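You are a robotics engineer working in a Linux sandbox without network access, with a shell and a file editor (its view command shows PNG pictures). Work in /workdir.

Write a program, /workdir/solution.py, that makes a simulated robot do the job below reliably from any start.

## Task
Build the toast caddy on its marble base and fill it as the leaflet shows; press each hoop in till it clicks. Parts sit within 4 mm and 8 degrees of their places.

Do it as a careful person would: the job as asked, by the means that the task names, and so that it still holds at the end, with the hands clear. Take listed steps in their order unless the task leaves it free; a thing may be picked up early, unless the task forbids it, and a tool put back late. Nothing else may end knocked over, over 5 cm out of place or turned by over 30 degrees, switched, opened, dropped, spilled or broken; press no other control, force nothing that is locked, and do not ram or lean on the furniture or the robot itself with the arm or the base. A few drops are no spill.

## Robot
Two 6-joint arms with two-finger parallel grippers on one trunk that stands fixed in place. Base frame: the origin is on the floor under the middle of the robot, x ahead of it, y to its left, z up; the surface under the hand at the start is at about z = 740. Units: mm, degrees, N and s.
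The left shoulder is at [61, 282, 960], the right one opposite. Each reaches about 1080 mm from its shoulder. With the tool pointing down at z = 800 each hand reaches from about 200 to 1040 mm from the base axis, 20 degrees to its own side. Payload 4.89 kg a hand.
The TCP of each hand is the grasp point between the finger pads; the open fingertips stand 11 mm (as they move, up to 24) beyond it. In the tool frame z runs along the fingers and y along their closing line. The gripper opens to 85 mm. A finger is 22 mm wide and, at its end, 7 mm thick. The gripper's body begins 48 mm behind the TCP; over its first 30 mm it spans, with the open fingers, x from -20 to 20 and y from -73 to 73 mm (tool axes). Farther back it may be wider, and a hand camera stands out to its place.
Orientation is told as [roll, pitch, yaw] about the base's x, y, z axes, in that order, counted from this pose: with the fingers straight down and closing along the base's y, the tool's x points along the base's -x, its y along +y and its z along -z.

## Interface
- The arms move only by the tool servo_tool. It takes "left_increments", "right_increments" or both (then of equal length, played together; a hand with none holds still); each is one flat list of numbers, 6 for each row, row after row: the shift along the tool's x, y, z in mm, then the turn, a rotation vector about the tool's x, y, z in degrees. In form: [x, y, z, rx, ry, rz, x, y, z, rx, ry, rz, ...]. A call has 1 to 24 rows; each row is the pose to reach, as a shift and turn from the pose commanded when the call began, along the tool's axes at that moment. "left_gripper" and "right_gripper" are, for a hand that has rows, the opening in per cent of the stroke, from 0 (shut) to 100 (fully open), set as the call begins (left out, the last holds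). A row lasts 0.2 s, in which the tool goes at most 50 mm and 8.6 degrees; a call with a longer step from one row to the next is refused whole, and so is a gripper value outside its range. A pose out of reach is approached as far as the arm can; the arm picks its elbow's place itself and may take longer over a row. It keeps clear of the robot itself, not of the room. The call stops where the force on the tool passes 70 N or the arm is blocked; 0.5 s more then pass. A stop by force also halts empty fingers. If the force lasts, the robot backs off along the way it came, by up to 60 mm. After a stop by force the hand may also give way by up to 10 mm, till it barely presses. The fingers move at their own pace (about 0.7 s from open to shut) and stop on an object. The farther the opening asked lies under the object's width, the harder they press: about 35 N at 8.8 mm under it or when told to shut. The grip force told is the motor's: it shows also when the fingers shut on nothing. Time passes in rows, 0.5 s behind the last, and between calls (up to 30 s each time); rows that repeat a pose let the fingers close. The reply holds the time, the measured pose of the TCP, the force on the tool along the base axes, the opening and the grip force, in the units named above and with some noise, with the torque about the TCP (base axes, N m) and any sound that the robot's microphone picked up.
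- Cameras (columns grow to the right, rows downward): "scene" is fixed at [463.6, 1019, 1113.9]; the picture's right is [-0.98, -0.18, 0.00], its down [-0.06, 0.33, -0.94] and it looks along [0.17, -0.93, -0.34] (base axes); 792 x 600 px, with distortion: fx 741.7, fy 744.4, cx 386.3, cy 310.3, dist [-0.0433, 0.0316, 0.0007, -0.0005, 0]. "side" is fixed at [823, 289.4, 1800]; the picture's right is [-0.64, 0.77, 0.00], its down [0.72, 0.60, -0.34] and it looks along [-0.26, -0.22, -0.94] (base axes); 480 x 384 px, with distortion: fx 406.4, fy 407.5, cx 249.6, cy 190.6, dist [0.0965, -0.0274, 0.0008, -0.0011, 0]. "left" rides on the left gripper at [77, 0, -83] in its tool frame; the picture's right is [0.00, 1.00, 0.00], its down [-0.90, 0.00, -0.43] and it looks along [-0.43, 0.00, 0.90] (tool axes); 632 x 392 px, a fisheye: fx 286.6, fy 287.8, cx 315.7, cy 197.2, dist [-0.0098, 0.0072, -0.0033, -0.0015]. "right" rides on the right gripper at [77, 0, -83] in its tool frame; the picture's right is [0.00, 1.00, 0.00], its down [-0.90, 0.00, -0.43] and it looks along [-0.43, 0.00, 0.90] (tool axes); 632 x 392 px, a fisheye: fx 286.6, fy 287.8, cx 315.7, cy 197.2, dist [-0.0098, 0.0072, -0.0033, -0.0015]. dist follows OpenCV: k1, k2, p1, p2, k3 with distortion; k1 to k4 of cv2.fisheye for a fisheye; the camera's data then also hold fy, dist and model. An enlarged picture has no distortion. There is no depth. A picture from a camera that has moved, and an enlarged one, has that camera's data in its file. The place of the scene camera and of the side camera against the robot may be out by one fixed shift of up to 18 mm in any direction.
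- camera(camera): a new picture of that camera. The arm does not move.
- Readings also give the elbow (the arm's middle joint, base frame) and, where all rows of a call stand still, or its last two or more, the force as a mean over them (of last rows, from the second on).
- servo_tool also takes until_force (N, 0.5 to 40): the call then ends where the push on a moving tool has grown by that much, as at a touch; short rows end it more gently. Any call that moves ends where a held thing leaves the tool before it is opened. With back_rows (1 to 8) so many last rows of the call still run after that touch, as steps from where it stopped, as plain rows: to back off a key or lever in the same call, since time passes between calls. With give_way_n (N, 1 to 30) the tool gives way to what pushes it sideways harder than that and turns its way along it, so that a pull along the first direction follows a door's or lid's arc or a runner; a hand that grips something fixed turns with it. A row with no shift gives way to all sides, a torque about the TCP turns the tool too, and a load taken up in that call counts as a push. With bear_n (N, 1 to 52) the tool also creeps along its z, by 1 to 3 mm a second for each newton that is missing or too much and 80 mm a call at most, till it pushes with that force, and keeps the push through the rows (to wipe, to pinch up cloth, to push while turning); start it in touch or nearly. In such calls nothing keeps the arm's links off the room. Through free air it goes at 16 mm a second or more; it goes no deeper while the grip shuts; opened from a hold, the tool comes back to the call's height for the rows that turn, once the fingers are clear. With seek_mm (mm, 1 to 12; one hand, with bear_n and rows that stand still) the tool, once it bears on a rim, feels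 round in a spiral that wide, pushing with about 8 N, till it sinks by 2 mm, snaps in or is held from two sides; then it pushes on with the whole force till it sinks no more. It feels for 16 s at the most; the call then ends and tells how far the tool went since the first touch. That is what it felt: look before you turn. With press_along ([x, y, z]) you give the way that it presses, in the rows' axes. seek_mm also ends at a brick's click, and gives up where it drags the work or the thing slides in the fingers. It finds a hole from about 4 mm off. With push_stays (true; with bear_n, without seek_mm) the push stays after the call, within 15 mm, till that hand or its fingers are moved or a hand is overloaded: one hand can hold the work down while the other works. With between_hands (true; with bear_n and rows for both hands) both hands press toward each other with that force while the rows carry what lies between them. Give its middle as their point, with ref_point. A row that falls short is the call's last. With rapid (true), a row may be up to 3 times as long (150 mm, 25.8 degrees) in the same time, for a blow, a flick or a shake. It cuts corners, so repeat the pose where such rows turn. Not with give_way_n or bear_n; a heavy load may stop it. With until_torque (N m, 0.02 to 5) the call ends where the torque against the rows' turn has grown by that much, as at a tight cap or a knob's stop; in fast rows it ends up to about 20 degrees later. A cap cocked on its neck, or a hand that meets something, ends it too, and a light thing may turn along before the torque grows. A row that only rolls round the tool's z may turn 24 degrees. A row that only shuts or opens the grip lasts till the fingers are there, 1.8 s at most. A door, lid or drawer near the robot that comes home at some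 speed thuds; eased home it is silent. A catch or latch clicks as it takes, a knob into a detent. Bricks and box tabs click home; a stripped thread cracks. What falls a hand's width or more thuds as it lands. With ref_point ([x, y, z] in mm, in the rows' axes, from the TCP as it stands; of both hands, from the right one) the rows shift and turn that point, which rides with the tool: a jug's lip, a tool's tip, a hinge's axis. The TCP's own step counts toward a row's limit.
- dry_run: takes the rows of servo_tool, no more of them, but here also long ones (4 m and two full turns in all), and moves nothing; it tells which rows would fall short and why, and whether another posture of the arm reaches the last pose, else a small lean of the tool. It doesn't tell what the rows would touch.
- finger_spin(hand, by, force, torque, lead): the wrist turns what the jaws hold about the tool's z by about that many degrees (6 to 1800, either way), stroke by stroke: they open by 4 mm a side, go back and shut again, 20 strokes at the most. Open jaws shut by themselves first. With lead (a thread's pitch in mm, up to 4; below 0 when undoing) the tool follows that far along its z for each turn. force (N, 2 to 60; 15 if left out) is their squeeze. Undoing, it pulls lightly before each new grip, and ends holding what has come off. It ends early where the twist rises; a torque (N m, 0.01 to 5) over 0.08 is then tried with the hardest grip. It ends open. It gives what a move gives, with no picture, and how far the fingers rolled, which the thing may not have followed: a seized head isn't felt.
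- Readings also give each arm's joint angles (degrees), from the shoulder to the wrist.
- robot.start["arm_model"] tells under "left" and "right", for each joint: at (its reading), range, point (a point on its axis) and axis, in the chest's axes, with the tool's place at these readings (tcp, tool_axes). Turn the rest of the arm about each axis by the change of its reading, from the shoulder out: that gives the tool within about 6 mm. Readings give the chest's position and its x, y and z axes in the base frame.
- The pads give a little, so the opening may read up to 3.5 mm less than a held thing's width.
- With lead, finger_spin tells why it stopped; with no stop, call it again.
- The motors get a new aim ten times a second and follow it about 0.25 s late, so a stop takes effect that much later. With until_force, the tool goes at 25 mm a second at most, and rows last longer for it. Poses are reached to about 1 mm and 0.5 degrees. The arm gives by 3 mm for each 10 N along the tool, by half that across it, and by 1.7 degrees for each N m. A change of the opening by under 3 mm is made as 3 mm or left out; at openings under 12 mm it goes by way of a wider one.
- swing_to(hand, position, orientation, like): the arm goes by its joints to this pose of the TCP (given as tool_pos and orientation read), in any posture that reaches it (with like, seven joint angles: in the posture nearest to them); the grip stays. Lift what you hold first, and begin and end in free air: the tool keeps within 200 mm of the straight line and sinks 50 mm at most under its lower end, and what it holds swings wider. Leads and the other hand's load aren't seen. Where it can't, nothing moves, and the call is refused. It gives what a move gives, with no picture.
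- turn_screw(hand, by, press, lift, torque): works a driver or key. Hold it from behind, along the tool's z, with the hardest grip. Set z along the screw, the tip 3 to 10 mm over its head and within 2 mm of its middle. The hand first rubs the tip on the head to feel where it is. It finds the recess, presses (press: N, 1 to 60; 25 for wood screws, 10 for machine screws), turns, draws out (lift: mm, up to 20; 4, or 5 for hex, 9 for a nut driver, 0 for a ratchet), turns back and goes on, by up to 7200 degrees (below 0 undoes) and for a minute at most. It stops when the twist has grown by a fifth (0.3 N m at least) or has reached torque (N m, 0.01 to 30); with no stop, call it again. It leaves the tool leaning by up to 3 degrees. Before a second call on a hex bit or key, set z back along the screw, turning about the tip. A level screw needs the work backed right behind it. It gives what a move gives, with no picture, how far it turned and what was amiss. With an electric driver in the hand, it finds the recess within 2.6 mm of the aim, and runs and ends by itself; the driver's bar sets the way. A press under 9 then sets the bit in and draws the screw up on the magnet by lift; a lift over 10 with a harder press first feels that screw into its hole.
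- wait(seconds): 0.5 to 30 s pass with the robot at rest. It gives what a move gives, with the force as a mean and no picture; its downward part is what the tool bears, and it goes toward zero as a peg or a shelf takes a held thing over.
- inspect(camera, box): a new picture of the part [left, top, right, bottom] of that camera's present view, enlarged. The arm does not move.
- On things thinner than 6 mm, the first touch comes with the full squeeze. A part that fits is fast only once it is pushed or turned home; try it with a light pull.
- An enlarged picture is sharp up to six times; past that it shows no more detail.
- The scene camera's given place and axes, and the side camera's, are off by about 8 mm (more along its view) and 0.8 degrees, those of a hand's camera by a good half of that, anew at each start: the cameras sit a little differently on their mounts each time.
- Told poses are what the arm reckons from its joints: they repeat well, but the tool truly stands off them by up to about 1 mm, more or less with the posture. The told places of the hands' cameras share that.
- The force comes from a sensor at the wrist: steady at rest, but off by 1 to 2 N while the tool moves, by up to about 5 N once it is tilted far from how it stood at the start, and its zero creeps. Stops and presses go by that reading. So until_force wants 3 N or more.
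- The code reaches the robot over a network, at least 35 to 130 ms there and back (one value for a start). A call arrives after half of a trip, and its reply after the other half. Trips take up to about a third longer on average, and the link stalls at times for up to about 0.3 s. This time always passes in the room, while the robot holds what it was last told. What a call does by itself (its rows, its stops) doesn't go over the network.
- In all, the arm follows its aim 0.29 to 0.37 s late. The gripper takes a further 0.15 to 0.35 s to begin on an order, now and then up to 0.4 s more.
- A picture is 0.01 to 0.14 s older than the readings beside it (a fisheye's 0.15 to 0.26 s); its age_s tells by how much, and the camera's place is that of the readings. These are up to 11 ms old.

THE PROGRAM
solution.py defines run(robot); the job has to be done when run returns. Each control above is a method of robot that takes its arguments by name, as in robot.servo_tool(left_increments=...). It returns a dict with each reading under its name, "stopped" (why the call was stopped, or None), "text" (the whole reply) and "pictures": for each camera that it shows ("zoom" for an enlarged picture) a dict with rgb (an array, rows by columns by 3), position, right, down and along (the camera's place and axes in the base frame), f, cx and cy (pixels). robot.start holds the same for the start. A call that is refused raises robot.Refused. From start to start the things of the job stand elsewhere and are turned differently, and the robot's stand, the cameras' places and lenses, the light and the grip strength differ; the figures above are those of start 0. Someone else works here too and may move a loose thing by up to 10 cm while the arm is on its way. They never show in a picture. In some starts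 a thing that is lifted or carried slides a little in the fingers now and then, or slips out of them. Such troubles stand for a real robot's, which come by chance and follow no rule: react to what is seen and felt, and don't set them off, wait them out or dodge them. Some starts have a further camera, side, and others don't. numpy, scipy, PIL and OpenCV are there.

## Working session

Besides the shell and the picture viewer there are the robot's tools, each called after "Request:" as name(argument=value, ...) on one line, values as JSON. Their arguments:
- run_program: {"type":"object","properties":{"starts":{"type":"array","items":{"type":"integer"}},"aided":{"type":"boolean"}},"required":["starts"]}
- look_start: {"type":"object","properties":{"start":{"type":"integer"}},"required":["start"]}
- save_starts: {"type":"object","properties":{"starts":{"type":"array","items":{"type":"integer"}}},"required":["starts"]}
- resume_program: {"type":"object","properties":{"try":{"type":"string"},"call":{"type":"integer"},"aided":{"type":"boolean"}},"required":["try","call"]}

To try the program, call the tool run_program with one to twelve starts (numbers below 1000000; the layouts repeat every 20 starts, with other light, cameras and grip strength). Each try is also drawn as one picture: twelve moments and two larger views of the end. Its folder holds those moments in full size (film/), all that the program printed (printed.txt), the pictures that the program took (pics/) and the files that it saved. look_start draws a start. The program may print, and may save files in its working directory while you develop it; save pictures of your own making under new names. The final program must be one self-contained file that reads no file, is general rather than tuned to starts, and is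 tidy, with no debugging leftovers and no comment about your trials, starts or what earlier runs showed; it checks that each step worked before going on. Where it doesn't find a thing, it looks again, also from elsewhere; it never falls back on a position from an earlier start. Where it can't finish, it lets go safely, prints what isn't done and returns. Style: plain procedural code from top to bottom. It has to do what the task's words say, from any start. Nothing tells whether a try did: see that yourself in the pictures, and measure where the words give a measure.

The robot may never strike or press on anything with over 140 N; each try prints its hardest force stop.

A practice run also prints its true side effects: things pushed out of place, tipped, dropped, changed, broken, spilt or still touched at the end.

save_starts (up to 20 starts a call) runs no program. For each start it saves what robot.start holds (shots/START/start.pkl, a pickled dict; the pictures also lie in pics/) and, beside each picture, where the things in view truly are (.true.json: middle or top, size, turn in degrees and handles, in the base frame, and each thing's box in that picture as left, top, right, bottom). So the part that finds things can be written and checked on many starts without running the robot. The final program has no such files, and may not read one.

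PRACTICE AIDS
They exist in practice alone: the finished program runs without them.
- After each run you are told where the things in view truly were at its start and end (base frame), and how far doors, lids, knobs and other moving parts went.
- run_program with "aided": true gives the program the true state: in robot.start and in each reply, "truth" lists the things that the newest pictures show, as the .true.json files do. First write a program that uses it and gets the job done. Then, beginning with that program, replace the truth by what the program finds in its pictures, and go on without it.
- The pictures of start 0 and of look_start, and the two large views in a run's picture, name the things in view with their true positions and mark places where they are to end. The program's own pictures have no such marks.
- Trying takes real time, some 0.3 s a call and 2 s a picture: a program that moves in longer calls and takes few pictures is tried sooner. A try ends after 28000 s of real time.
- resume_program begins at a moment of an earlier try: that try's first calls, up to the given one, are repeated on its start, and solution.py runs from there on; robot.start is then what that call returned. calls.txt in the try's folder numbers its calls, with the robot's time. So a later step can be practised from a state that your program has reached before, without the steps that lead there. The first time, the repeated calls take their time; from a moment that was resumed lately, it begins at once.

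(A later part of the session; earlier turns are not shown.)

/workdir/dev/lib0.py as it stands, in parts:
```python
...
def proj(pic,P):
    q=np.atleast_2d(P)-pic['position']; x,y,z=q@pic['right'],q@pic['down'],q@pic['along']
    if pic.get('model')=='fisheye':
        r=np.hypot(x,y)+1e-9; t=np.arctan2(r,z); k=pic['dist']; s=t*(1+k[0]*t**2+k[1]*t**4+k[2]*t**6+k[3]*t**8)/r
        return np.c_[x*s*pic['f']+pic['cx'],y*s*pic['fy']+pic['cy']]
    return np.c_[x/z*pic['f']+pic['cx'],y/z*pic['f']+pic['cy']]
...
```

```bash
cd /workdir; for s in 6 7 8 10 11 12; do echo start $s; python3 - <<E
import re
out=[]
for l in open('runs/005_start$s/printed.txt'):
    if l.startswith(('HOOP','POT','TOAST')): out.append([l.split()[0]])
    m=re.match(r'\s+held [\d.]+ [a-z ]+\[\s*(\S+)\s+(\S+)\s+(\S+)\s*\] yaw (\S+) tilt (\d+) w (\S+) (\S+) F \[(.*?)\]',l)
    if m and len(out[-1])<6: out[-1].append('%s,%s,%s/%s'%(m[1],m[2],m[3],m[5])+(' g%s/%s'%(m[6],m[7]) if len(out[-1])==1 else ''))
    if 'snap' in l: out[-1].append('SNAP@%d'%len(out[-1]))
    if 'left the tool' in l: out[-1].append('LOST')
for o in out:
    if o[0]=='HOOP' or (o[0]=='TOAST' and o is [x for x in out if x[0]=='TOAST'][1]): print('  ',' | '.join(o))
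E
done
```

```text
start 6
   HOOP | 0.2,0.3,42.5/0 g4.8/26.8 | 0.,0.1,42.7/0 | 0.3,0.2,42.1/0 | 0.5,0.4,43./0 | SNAP@5
   HOOP | -1.2,0.6,43.5/1 g4.8/27.2 | -1.5,0.1,43.5/1 | -0.6,1.5,42.5/3 | -0.6,1.9,43.1/3 | -0.4,2.5,42.6/4
   HOOP | -0.7,0.,42.5/1 g4.8/26.5 | -0.,-0.6,41.9/1 | -0.6,-0.5,42./1 | -0.1,-0.3,42.3/1 | SNAP@5
   HOOP | -2.,0.1,44.1/0 g4.8/26.3 | -2.,-0.3,44.2/0 | -2.2,0.4,43.6/0 | -2.1,0.4,44.3/0 | -2.3,-0.4,43.4/1
   HOOP | -0.4,1.1,42.9/1 g4.8/26.2 | -0.6,0.3,43./1 | -0.7,0.7,43./1 | -0.6,0.6,42.5/1 | -0.2,-0.2,42./0 | SNAP@6
   TOAST | 7.4,-0.4,52.2/0 g11.1/1.3 | 7.,-0.3,52./0 | 6.6,0.3,52.7/0 | 7.4,0.4,52.6/0 | 7.1,0.1,46.9/0
start 7
   HOOP | -0.4,0.,42.1/0 g4.8/29.6 | -0.6,-0.1,41.6/0 | -0.7,-0.,42.2/0 | -0.,0.5,41.6/0 | -0.3,0.6,41.5/0
   HOOP | -1.2,0.2,41.2/0 g4.8/28.9 | -1.4,0.1,41.2/0 | -1.,0.3,40.5/0 | -1.8,0.1,41./0 | -1.2,0.5,40.2/0 | SNAP@6
   HOOP | -1.5,-0.2,41.2/0 g4.8/29.6 | -1.8,-0.4,40.6/0 | -1.2,-0.2,40.6/1 | -1.,0.1,40.9/1 | -1.1,0.6,41./1
   HOOP | -0.2,-0.1,43.1/1 g4.8/29.6 | -0.4,-0.1,43./1 | 0.1,-0.4,42.4/1 | -0.,-0.6,43.2/1 | SNAP@5
   HOOP | 0.1,-0.2,41.8/1 g4.8/29.1 | 0.3,0.,41.9/1 | -0.5,-2.,40.4/3 | -0.3,-1.9,40.8/3 | -0.2,-1.5,40.6/3
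   TOAST | 7.,-0.2,52.4/1 g11.2/0.2 | 7.2,-0.1,52.8/1 | 6.5,-0.1,52.2/0 | 7.,0.2,53./0 | 7.3,0.2,40.5/0
start 8
   HOOP | 0.,0.2,42./0 g4.9/36.3 | -0.1,0.2,42.1/0 | 0.3,0.1,42.1/0 | -0.1,-0.3,41.5/0 | SNAP@5
   HOOP | -0.3,-0.3,43.1/0 g4.9/36.0 | 0.1,-0.4,42.4/0 | 0.5,-0.,42.9/0 | -0.4,-0.,42.8/0 | SNAP@5
   HOOP | 1.1,-0.6,43.5/0 g4.9/36.7 | 1.2,-1.,43.3/1 | 0.8,-0.2,42.9/1 | 0.9,-0.5,43.2/1 | SNAP@5
   HOOP | 0.1,-0.6,41.6/1 g4.9/36.0 | 0.4,-0.1,41.1/1 | 0.4,0.2,40.8/1 | -0.2,-0.1,41.2/1 | -0.2,-0.1,40.8/0 | SNAP@6
   HOOP | -0.8,-0.2,42./0 g4.9/36.5 | -0.3,-0.3,42.1/0 | -0.4,-0.1,41.3/0 | -0.,-0.7,42.2/0 | -0.7,-0.6,41.4/0 | SNAP@6
   TOAST | 6.3,-0.8,51.3/0 g10.8/1.9 | 6.8,-0.2,51./0 | 6.5,-0.6,52.2/0 | 6.7,0.1,51.4/0 | 6.9,-0.1,47.6/0
start 10
   HOOP | 0.5,-0.6,41.4/1 g5.0/27.0 | -0.,-0.7,40.8/1 | 0.4,-0.1,41.5/1 | 0.4,-0.7,41.4/1 | 0.6,-0.2,40.6/0 | SNAP@6
   HOOP | 0.9,-0.5,42.2/1 g5.0/27.6 | 1.1,-0.5,42.4/1 | 0.1,-0.6,41.6/1 | 0.5,-0.4,41.7/1 | 0.5,-0.1,41.6/1 | SNAP@6
   HOOP | 0.2,0.1,39.5/1 g5.0/27.1 | LOST | 0.,-1.7,115.1/4 | 0.7,-24.,120.5/0 | 1.1,-23.9,63.2/0
   HOOP | 0.2,1.2,41.8/1 g5.0/27.2 | 0.4,1.3,42./1 | -0.,1.,41.9/1 | 0.7,0.7,41.3/1 | SNAP@5
   HOOP | 1.1,-0.3,42.9/0 g5.0/27.5 | 1.1,-0.5,42.8/0 | 1.7,0.3,42.9/0 | 1.1,0.1,42.5/0 | 1.8,-0.,42./0 | SNAP@6
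   TOAST | 5.6,0.,51.3/0 g10.9/1.7 | 6.1,0.,51.2/0 | 5.9,-0.2,51.2/0 | 6.,-0.3,51.2/0 | 6.1,-0.4,40.6/0
start 11
   HOOP | 0.3,-0.1,42.2/0 g4.8/27.6 | -0.2,0.2,41.2/0 | -0.2,0.5,41.6/1 | 0.4,-0.2,41.4/0 | 0.5,-0.2,41.1/0 | SNAP@6
   HOOP | -0.1,0.5,42.1/0 g4.8/27.8 | -0.1,0.6,41.3/0 | -0.2,0.7,41.8/1 | -0.4,0.8,41.8/1 | -0.6,0.1,41.3/0 | SNAP@6
   HOOP | -1.3,0.3,40.9/0 g4.8/27.6 | -0.8,0.7,40.6/0 | -0.7,-0.3,40.4/0 | -0.7,-0.3,40.9/0 | -0.4,-0.2,40.2/0 | SNAP@6
   HOOP | -2.,0.6,42.6/1 g4.8/27.9 | -1.2,0.6,42.1/1 | -1.8,0.3,41.9/1 | -1.5,0.1,42./0 | -1.8,0.,41.5/1
   HOOP | 0.4,0.2,42.6/0 g4.8/27.8 | -0.3,0.5,42./0 | 0.4,0.7,42.1/0 | 0.5,0.1,42.5/0 | SNAP@5
   TOAST | 7.9,0.3,52.7/0 g8.8/6.2 | 7.9,0.3,52.3/0 | 7.7,0.1,52.9/0 | 8.8,-0.,53.1/0 | 8.9,0.1,52.2/0
start 12
   HOOP | 0.4,-0.1,41.7/0 g5.0/37.4 | -0.4,-0.2,41.2/1 | -0.4,-0.5,41.7/1 | 0.3,-0.4,41./1 | 0.3,-0.3,41.2/0 | SNAP@6
   HOOP | -0.3,-0.4,41.7/1 g5.0/37.0 | -0.8,-0.4,41.8/1 | -0.3,-0.1,41.6/1 | -0.7,-0.2,41.4/1 | -0.8,-0.2,41.2/0 | SNAP@6
   HOOP | -0.8,-0.5,41./1 g5.0/37.5 | -1.1,-0.6,40.4/1 | -0.8,-0.3,40.7/1 | -1.1,0.3,40.9/1 | -0.9,-0.4,41.2/1
   HOOP | 0.8,-0.2,43.1/0 g5.0/37.1 | 0.5,-0.1,42.4/0 | 0.8,0.2,42.9/0 | 0.4,0.3,43.1/0 | 0.4,0.2,43./1
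   HOOP | 0.5,0.4,41.9/0 g5.0/37.0 | 0.,0.2,41.4/0 | 0.7,0.5,42.2/0 | 0.,0.1,42./0 | SNAP@5
   TOAST | 7.4,0.5,51./0 g10.9/0.9 | 7.2,0.5,51./0 | 7.6,-0.1,51.4/0 | 7.7,0.,50.8/1 | 7.7,-0.3,45.2/1
```

```bash
cd /workdir; ls dev runs; f(){ sed 's/stopped in row \([0-9]*\) ([a-z]* hand): the force on the tool changed by as much as was asked; the commanded pose now lies on the row.s line, as far along as the tool got/TOUCH\1/' | cut -c1-150; }; sed -n '/HOOP 0/,/HOOP 1/p' runs/005_start7/printed.txt | f | tail -7;  sed -n '/HOOP 3/,/HOOP 4/p' runs/005_start11/printed.txt | f | tail -6; sed -n '/HOOP 0/,/HOOP 1/p' runs/005_start10/printed.txt | f | tail -7; sed -n '/HOOP 0/,/HOOP 1/p' runs/005_start12/printed.txt | f | tail -7
```

```text
dev:
e1.py
e2.py
e3.py
lib0.py
lib1.py
t_cal.py

runs:
002_start1
003_start3
004_start3
005_start10
005_start11
005_start12
005_start6
005_start7
005_start8
   held 16.7 hoop [-0.2  0.6 42.3] yaw 0 tilt 0 w 4.8 29.4 F [-0.1, 0.3, 4.0] err [ 0.1 -0.   1.3] [0.1, 0.2]
   held 17.9 hoop [-0.   0.6 42.3] yaw 0 tilt 0 w 4.8 29.4 F [-0.5, 0.7, 6.3] err [ 0.3 -0.   2.8] [0.1, 0.2]
   held 19.1 hoop [ 0.1 -0.1 42.2] yaw 0 tilt 0 w 4.8 29.1 F [0.2, 1.3, 8.1] err [ 0.3 -0.2  4.2] [0.1, 0.1]
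   held 20.2 hoop [ 0.2 -0.  42.1] yaw 0 tilt 0 w 4.8 29.1 F [-0.2, 0.5, 11.1] err [ 0.1 -0.2  5.6] [-0.1, -0.2]
   held 21.4 hoop [-0.6  0.6 41.7] yaw 0 tilt 0 w 4.8 29.3 F [-0.3, 0.3, 13.3] err [0.4 0.1 6.7] [-0.1, -0.3]
[([634.0, 435.0, 783.0], 0), ([634.0, 385.0, 783.0], 0), ([634.0, 335.0, 783.0], 0), ([634.0, 285.0, 783.0], 0), ([683.0, -10.0, 781.0], 0)]
HOOP 1 [634.0, 285.0, 783.0]
   held 69.8 hoop [-1.8  0.3 41.9] yaw 0 tilt 1 w 4.8 27.5 F [0.1, 0.5, -0.3] err [-0.4 -1.  -0.1] [0.0, 0.0]
   held 71.1 hoop [-1.5  0.1 42. ] yaw 0 tilt 0 w 4.8 27.7 F [0.3, -0.2, 0.2] err [-0.3  0.3  0. ] [0.0, -0.1]
   ! 72.4 TOUCH1 []
   held 72.4 hoop [-1.8  0.  41.5] yaw 0 tilt 1 w 4.8 27.9 F [0.5, -0.1, -0.6] err [0. 0. 0.] [0.0, 0.0]
[([625.0, 458.0, 783.0], 0), ([688.0, 82.0, 781.0], 0), ([694.0, 59.0, 779.0], 0), ([701.0, 36.0, 779.0], 0), ([707.0, 13.0, 779.0], 0)]
HOOP 4 [625.0, 458.0, 783.0]
   held 18.8 hoop [ 0.6 -0.2 41.5] yaw 0 tilt 0 w 5.0 27.3 F [-0.8, 0.3, 6.6] err [-0.   0.   2.9] [0.0, -0.2]
   held 19.9 hoop [ 0.5 -0.4 41.4] yaw 0 tilt 0 w 5.0 27.7 F [-0.5, -0.6, 8.3] err [-0.1  0.2  4.3] [-0.1, -0.2]
   held 21.0 hoop [ 0.  -0.  41.2] yaw 0 tilt 0 w 5.0 27.8 F [-1.0, 0.3, 12.2] err [ 0.4 -0.1  5.6] [-0.1, -0.2]
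   ! 22.2 None [('heard', 'snap')]
   held 22.2 hoop [ 0.5  0.3 41.1] yaw 0 tilt 0 w 5.0 27.3 F [-0.6, -0.2, 12.2] err [-0.2 -0.5  6. ] [-0.1, -0.3]
[([667.0, 532.0, 783.0], 0), ([670.0, 482.0, 783.0], 0), ([673.0, 433.0, 783.0], 0), ([676.0, 383.0, 783.0], 0), ([713.0, 85.0, 779.0], 0)]
HOOP 1 [676.0, 383.0, 783.0]
   held 14.7 hoop [ 0.2 -0.2 41.1] yaw 0 tilt 0 w 5.0 36.5 F [-0.3, 0.1, 3.0] err [ 0.  -0.1  1.4] [0.0, 0.1]
   held 15.8 hoop [ 0.4  0.1 41.9] yaw 0 tilt 0 w 5.0 37.2 F [-0.6, 0.4, 7.1] err [ 0.2 -0.3  2.7] [-0.1, 0.2]
   held 16.9 hoop [ 0.3 -0.1 41.8] yaw 0 tilt 0 w 5.0 38.0 F [0.0, 0.3, 9.0] err [0.  0.  4.1] [-0.2, 0.1]
   ! 17.9 None [('heard', 'snap')]
   held 17.9 hoop [-0.3  0.4 41.7] yaw 0 tilt 0 w 5.0 37.4 F [-0.4, -0.5, 11.0] err [ 0.4 -0.6  4.5] [-0.2, 0.0]
[([534.0, 335.0, 783.0], 0), ([534.0, 285.0, 783.0], 0), ([534.0, 235.0, 783.0], 0), ([534.0, 185.0, 783.0], 0), ([574.0, -119.0, 779.0], 0)]
HOOP 1 [534.0, 185.0, 783.0]
```

Request:
save_starts(starts=[20,21,22,23,24,25,26,27,28,29,30,31,32,33,34,35,36,37,38,39])

```text
shots/20: start.pkl, pics/000_scene.true.json, pics/000_right.true.json, pics/000_left.true.json, pics/000_side.true.json
shots/21: start.pkl, pics/000_scene.true.json, pics/000_right.true.json, pics/000_left.true.json, pics/000_side.true.json
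shots/22: start.pkl, pics/000_scene.true.json, pics/000_right.true.json, pics/000_left.true.json, pics/000_side.true.json
shots/23: start.pkl, pics/000_scene.true.json, pics/000_right.true.json, pics/000_left.true.json, pics/000_side.true.json
shots/24: start.pkl, pics/000_scene.true.json, pics/000_right.true.json, pics/000_left.true.json, pics/000_side.true.json
shots/25: start.pkl, pics/000_scene.true.json, pics/000_right.true.json, pics/000_left.true.json, pics/000_side.true.json
shots/26: start.pkl, pics/000_scene.true.json, pics/000_right.true.json, pics/000_left.true.json, pics/000_side.true.json
shots/27: start.pkl, pics/000_scene.true.json, pics/000_right.true.json, pics/000_left.true.json, pics/000_side.true.json
shots/28: start.pkl, pics/000_scene.true.json, pics/000_right.true.json, pics/000_left.true.json, pics/000_side.true.json
shots/29: start.pkl, pics/000_scene.true.json, pics/000_right.true.json, pics/000_left.true.json, pics/000_side.true.json
shots/30: start.pkl, pics/000_scene.true.json, pics/000_right.true.json, pics/000_left.true.json, pics/000_side.true.json
shots/31: start.pkl, pics/000_scene.true.json, pics/000_right.true.json, pics/000_left.true.json, pics/000_side.true.json
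shots/32: start.pkl, pics/000_scene.true.json, pics/000_right.true.json, pics/000_left.true.json, pics/000_side.true.json
shots/33: start.pkl, pics/000_scene.true.json, pics/000_right.true.json, pics/000_left.true.json, pics/000_side.true.json
shots/34: start.pkl, pics/000_scene.true.json, pics/000_right.true.json, pics/000_left.true.json, pics/000_side.true.json
shots/35: start.pkl, pics/000_scene.true.json, pics/000_right.true.json, pics/000_left.true.json, pics/000_side.true.json
shots/36: start.pkl, pics/000_scene.true.json, pics/000_right.true.json, pics/000_left.true.json, pics/000_side.true.json
shots/37: start.pkl, pics/000_scene.true.json, pics/000_right.true.json, pics/000_left.true.json, pics/000_side.true.json
shots/38: start.pkl, pics/000_scene.true.json, pics/000_right.true.json, pics/000_left.true.json, pics/000_side.true.json
shots/39: start.pkl, pics/000_scene.true.json, pics/000_right.true.json, pics/000_left.true.json, pics/000_side.true.json
```

```bash
cd /workdir; cat > dev/t_col.py <<'E'
import sys,json,glob; sys.path.insert(0,'dev')
from lib0 import *
def things(s):
    seen={}
    for f in glob.glob(f'shots/{s}/pics/*.true.json'):
        for t in json.load(open(f))['things']: seen[(t['name'],tuple(t['centre']))]=t
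    return list(seen.values())
def samp(pic,P):
    uv=proj(pic,P).round().astype(int); H,W=pic['rgb'].shape[:2]
    ok=(uv[:,0]>40)&(uv[:,0]<W-40)&(uv[:,1]>=0)&(uv[:,1]<245)
    if ok.sum()<len(P)/2: return None
    c=np.median(pic['rgb'][uv[ok,1],uv[ok,0]].astype(float),0)+4
    return np.array([np.log(c[0]/c[1]),np.log(c[2]/c[1]),c.max()-4])
rng=np.random.default_rng(0); R={}; ims=[]
for s in range(40):
    d=pickle.load(open(f'shots/{s}/start.pkl','rb')); T=things(s); g=lambda n:[t for t in T if n in t['name']]
    for h in('left','right'):
        pic=d['pictures'][h]; U=lambda c,a,z: np.c_[rng.uniform(-a[0],a[0],99)+c[0],rng.uniform(-a[1],a[1],99)+c[1],np.full(99,z)]
        b=g('marble')[0]['centre']; w=samp(pic,U([b[0]-140,pic['position'][1]],[40,300],740))
        if w is None: continue
        R.setdefault('wood',[]).append(w)
        k=g('black')[0]['centre']; c=g('cooling')[0]['centre']
        for n,P in dict(marble=U(b,[20,50],762),black=U(np.add(k,[60,0,0]),[50,100],750),stand=U(np.add(k,[-60,0,0]),[25,100],764),blueb=U(np.add(c,[-120,0,0]),[15,120],750),toast=U(max(g('toast'),key=lambda t:t['centre'][1])['centre'],[15,2],800),red=U(g('red')[0]['centre'],[10,10],g('red')[0]['centre'][2]-8),blue=U(g('blue b')[0]['centre'],[10,10],g('blue b')[0]['centre'][2]-12)).items():
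            v=samp(pic,P)
            if v is not None: R.setdefault(n,[]).append(np.r_[v[:2]-w[:2],v[2]/w[2]]); R.setdefault(n+' abs',[]).append(v)
    if s>=20: ims.append(cv2.resize(d['pictures']['left']['rgb'][:,:,::-1],None,fx=.52,fy=.52,interpolation=cv2.INTER_AREA))
for n,v in R.items(): print(n.ljust(11),len(v),np.percentile(v,[2,15,50,85,98],axis=0).T.round(2).tolist())
cv2.imwrite('v/a.png',np.vstack([np.hstack(ims[i:i+5]) for i in range(0,20,5)]))
for s in range(20,24): print([(t['name'][:4],t['centre'],t['tilt']) for t in things(s) if 'pot' in t['name'] or 'marble' in t['name']])
E
python3 dev/t_col.py
```

```text
wood        71 [[0.08, 0.16, 0.22, 0.26, 0.29], [-0.37, -0.3, -0.22, -0.1, 0.06], [112.6, 131.5, 155.0, 177.0, 195.6]]
marble      68 [[-0.24, -0.21, -0.18, -0.16, -0.04], [-0.09, 0.08, 0.19, 0.25, 0.28], [0.98, 1.15, 1.23, 1.4, 1.55]]
marble abs  68 [[-0.04, -0.01, 0.04, 0.06, 0.09], [-0.12, -0.06, -0.04, 0.0, 0.04], [146.34, 173.0, 187.5, 220.85, 254.66]]
black       42 [[-0.26, -0.24, -0.21, -0.17, -0.14], [0.1, 0.2, 0.26, 0.29, 0.31], [0.27, 0.3, 0.33, 0.38, 0.41]]
black abs   42 [[-0.09, -0.04, 0.0, 0.05, 0.09], [-0.1, -0.04, 0.0, 0.06, 0.1], [40.46, 45.15, 51.5, 59.42, 67.18]]
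stand       41 [[0.02, 0.06, 0.08, 0.11, 0.14], [-0.32, -0.21, -0.15, -0.13, -0.09], [0.68, 0.8, 0.92, 1.03, 1.18]]
stand abs   41 [[0.22, 0.25, 0.3, 0.35, 0.38], [-0.53, -0.49, -0.42, -0.36, -0.31], [100.6, 121.0, 140.0, 170.0, 183.0]]
blueb       61 [[-0.46, -0.45, -0.41, -0.37, -0.28], [0.11, 0.28, 0.39, 0.45, 0.49], [0.68, 0.75, 0.84, 0.93, 1.09]]
blueb abs   61 [[-0.28, -0.24, -0.19, -0.16, -0.11], [0.09, 0.12, 0.17, 0.21, 0.25], [103.4, 118.0, 128.0, 142.0, 166.6]]
toast       64 [[-0.04, 0.0, 0.07, 0.15, 0.19], [-0.53, -0.43, -0.28, -0.18, -0.08], [0.71, 0.82, 0.95, 1.29, 1.65]]
toast abs   64 [[0.17, 0.23, 0.28, 0.33, 0.4], [-0.7, -0.6, -0.48, -0.4, -0.35], [105.78, 122.45, 149.5, 196.65, 252.74]]
red         43 [[0.54, 0.62, 0.7, 0.97, 1.18], [-0.35, -0.14, 0.11, 0.4, 0.5], [0.54, 0.63, 0.73, 0.94, 1.09]]
red abs     43 [[0.68, 0.83, 0.92, 1.16, 1.44], [-0.44, -0.33, -0.13, 0.14, 0.23], [83.84, 92.0, 116.0, 142.0, 183.28]]
blue        35 [[-0.67, -0.6, -0.35, -0.11, -0.05], [-0.3, -0.18, 0.43, 0.61, 0.66], [0.36, 0.48, 0.64, 1.25, 1.31]]
blue abs    35 [[-0.49, -0.39, -0.15, 0.1, 0.16], [-0.46, -0.41, 0.21, 0.35, 0.43], [63.2, 72.0, 99.0, 166.6, 220.56]]
[('marb', [670.0, 97.0, 751.0], 0), ('red ', [498.0, 416.0, 762.0], 90), ('blue', [599.0, 571.0, 762.0], 0)]
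[('marb', [654.0, -17.0, 751.0], 0), ('red ', [775.0, 103.0, 762.0], 90), ('blue', [775.0, 313.0, 772.0], 0)]
[('marb', [586.0, -71.0, 751.0], 0), ('red ', [539.0, 416.0, 767.0], 19), ('blue', [687.0, 360.0, 772.0], 0)]
[('marb', [568.0, 26.0, 751.0], 0), ('red ', [675.0, 174.0, 767.0], 16), ('blue', [640.0, 258.0, 772.0], 0)]
```

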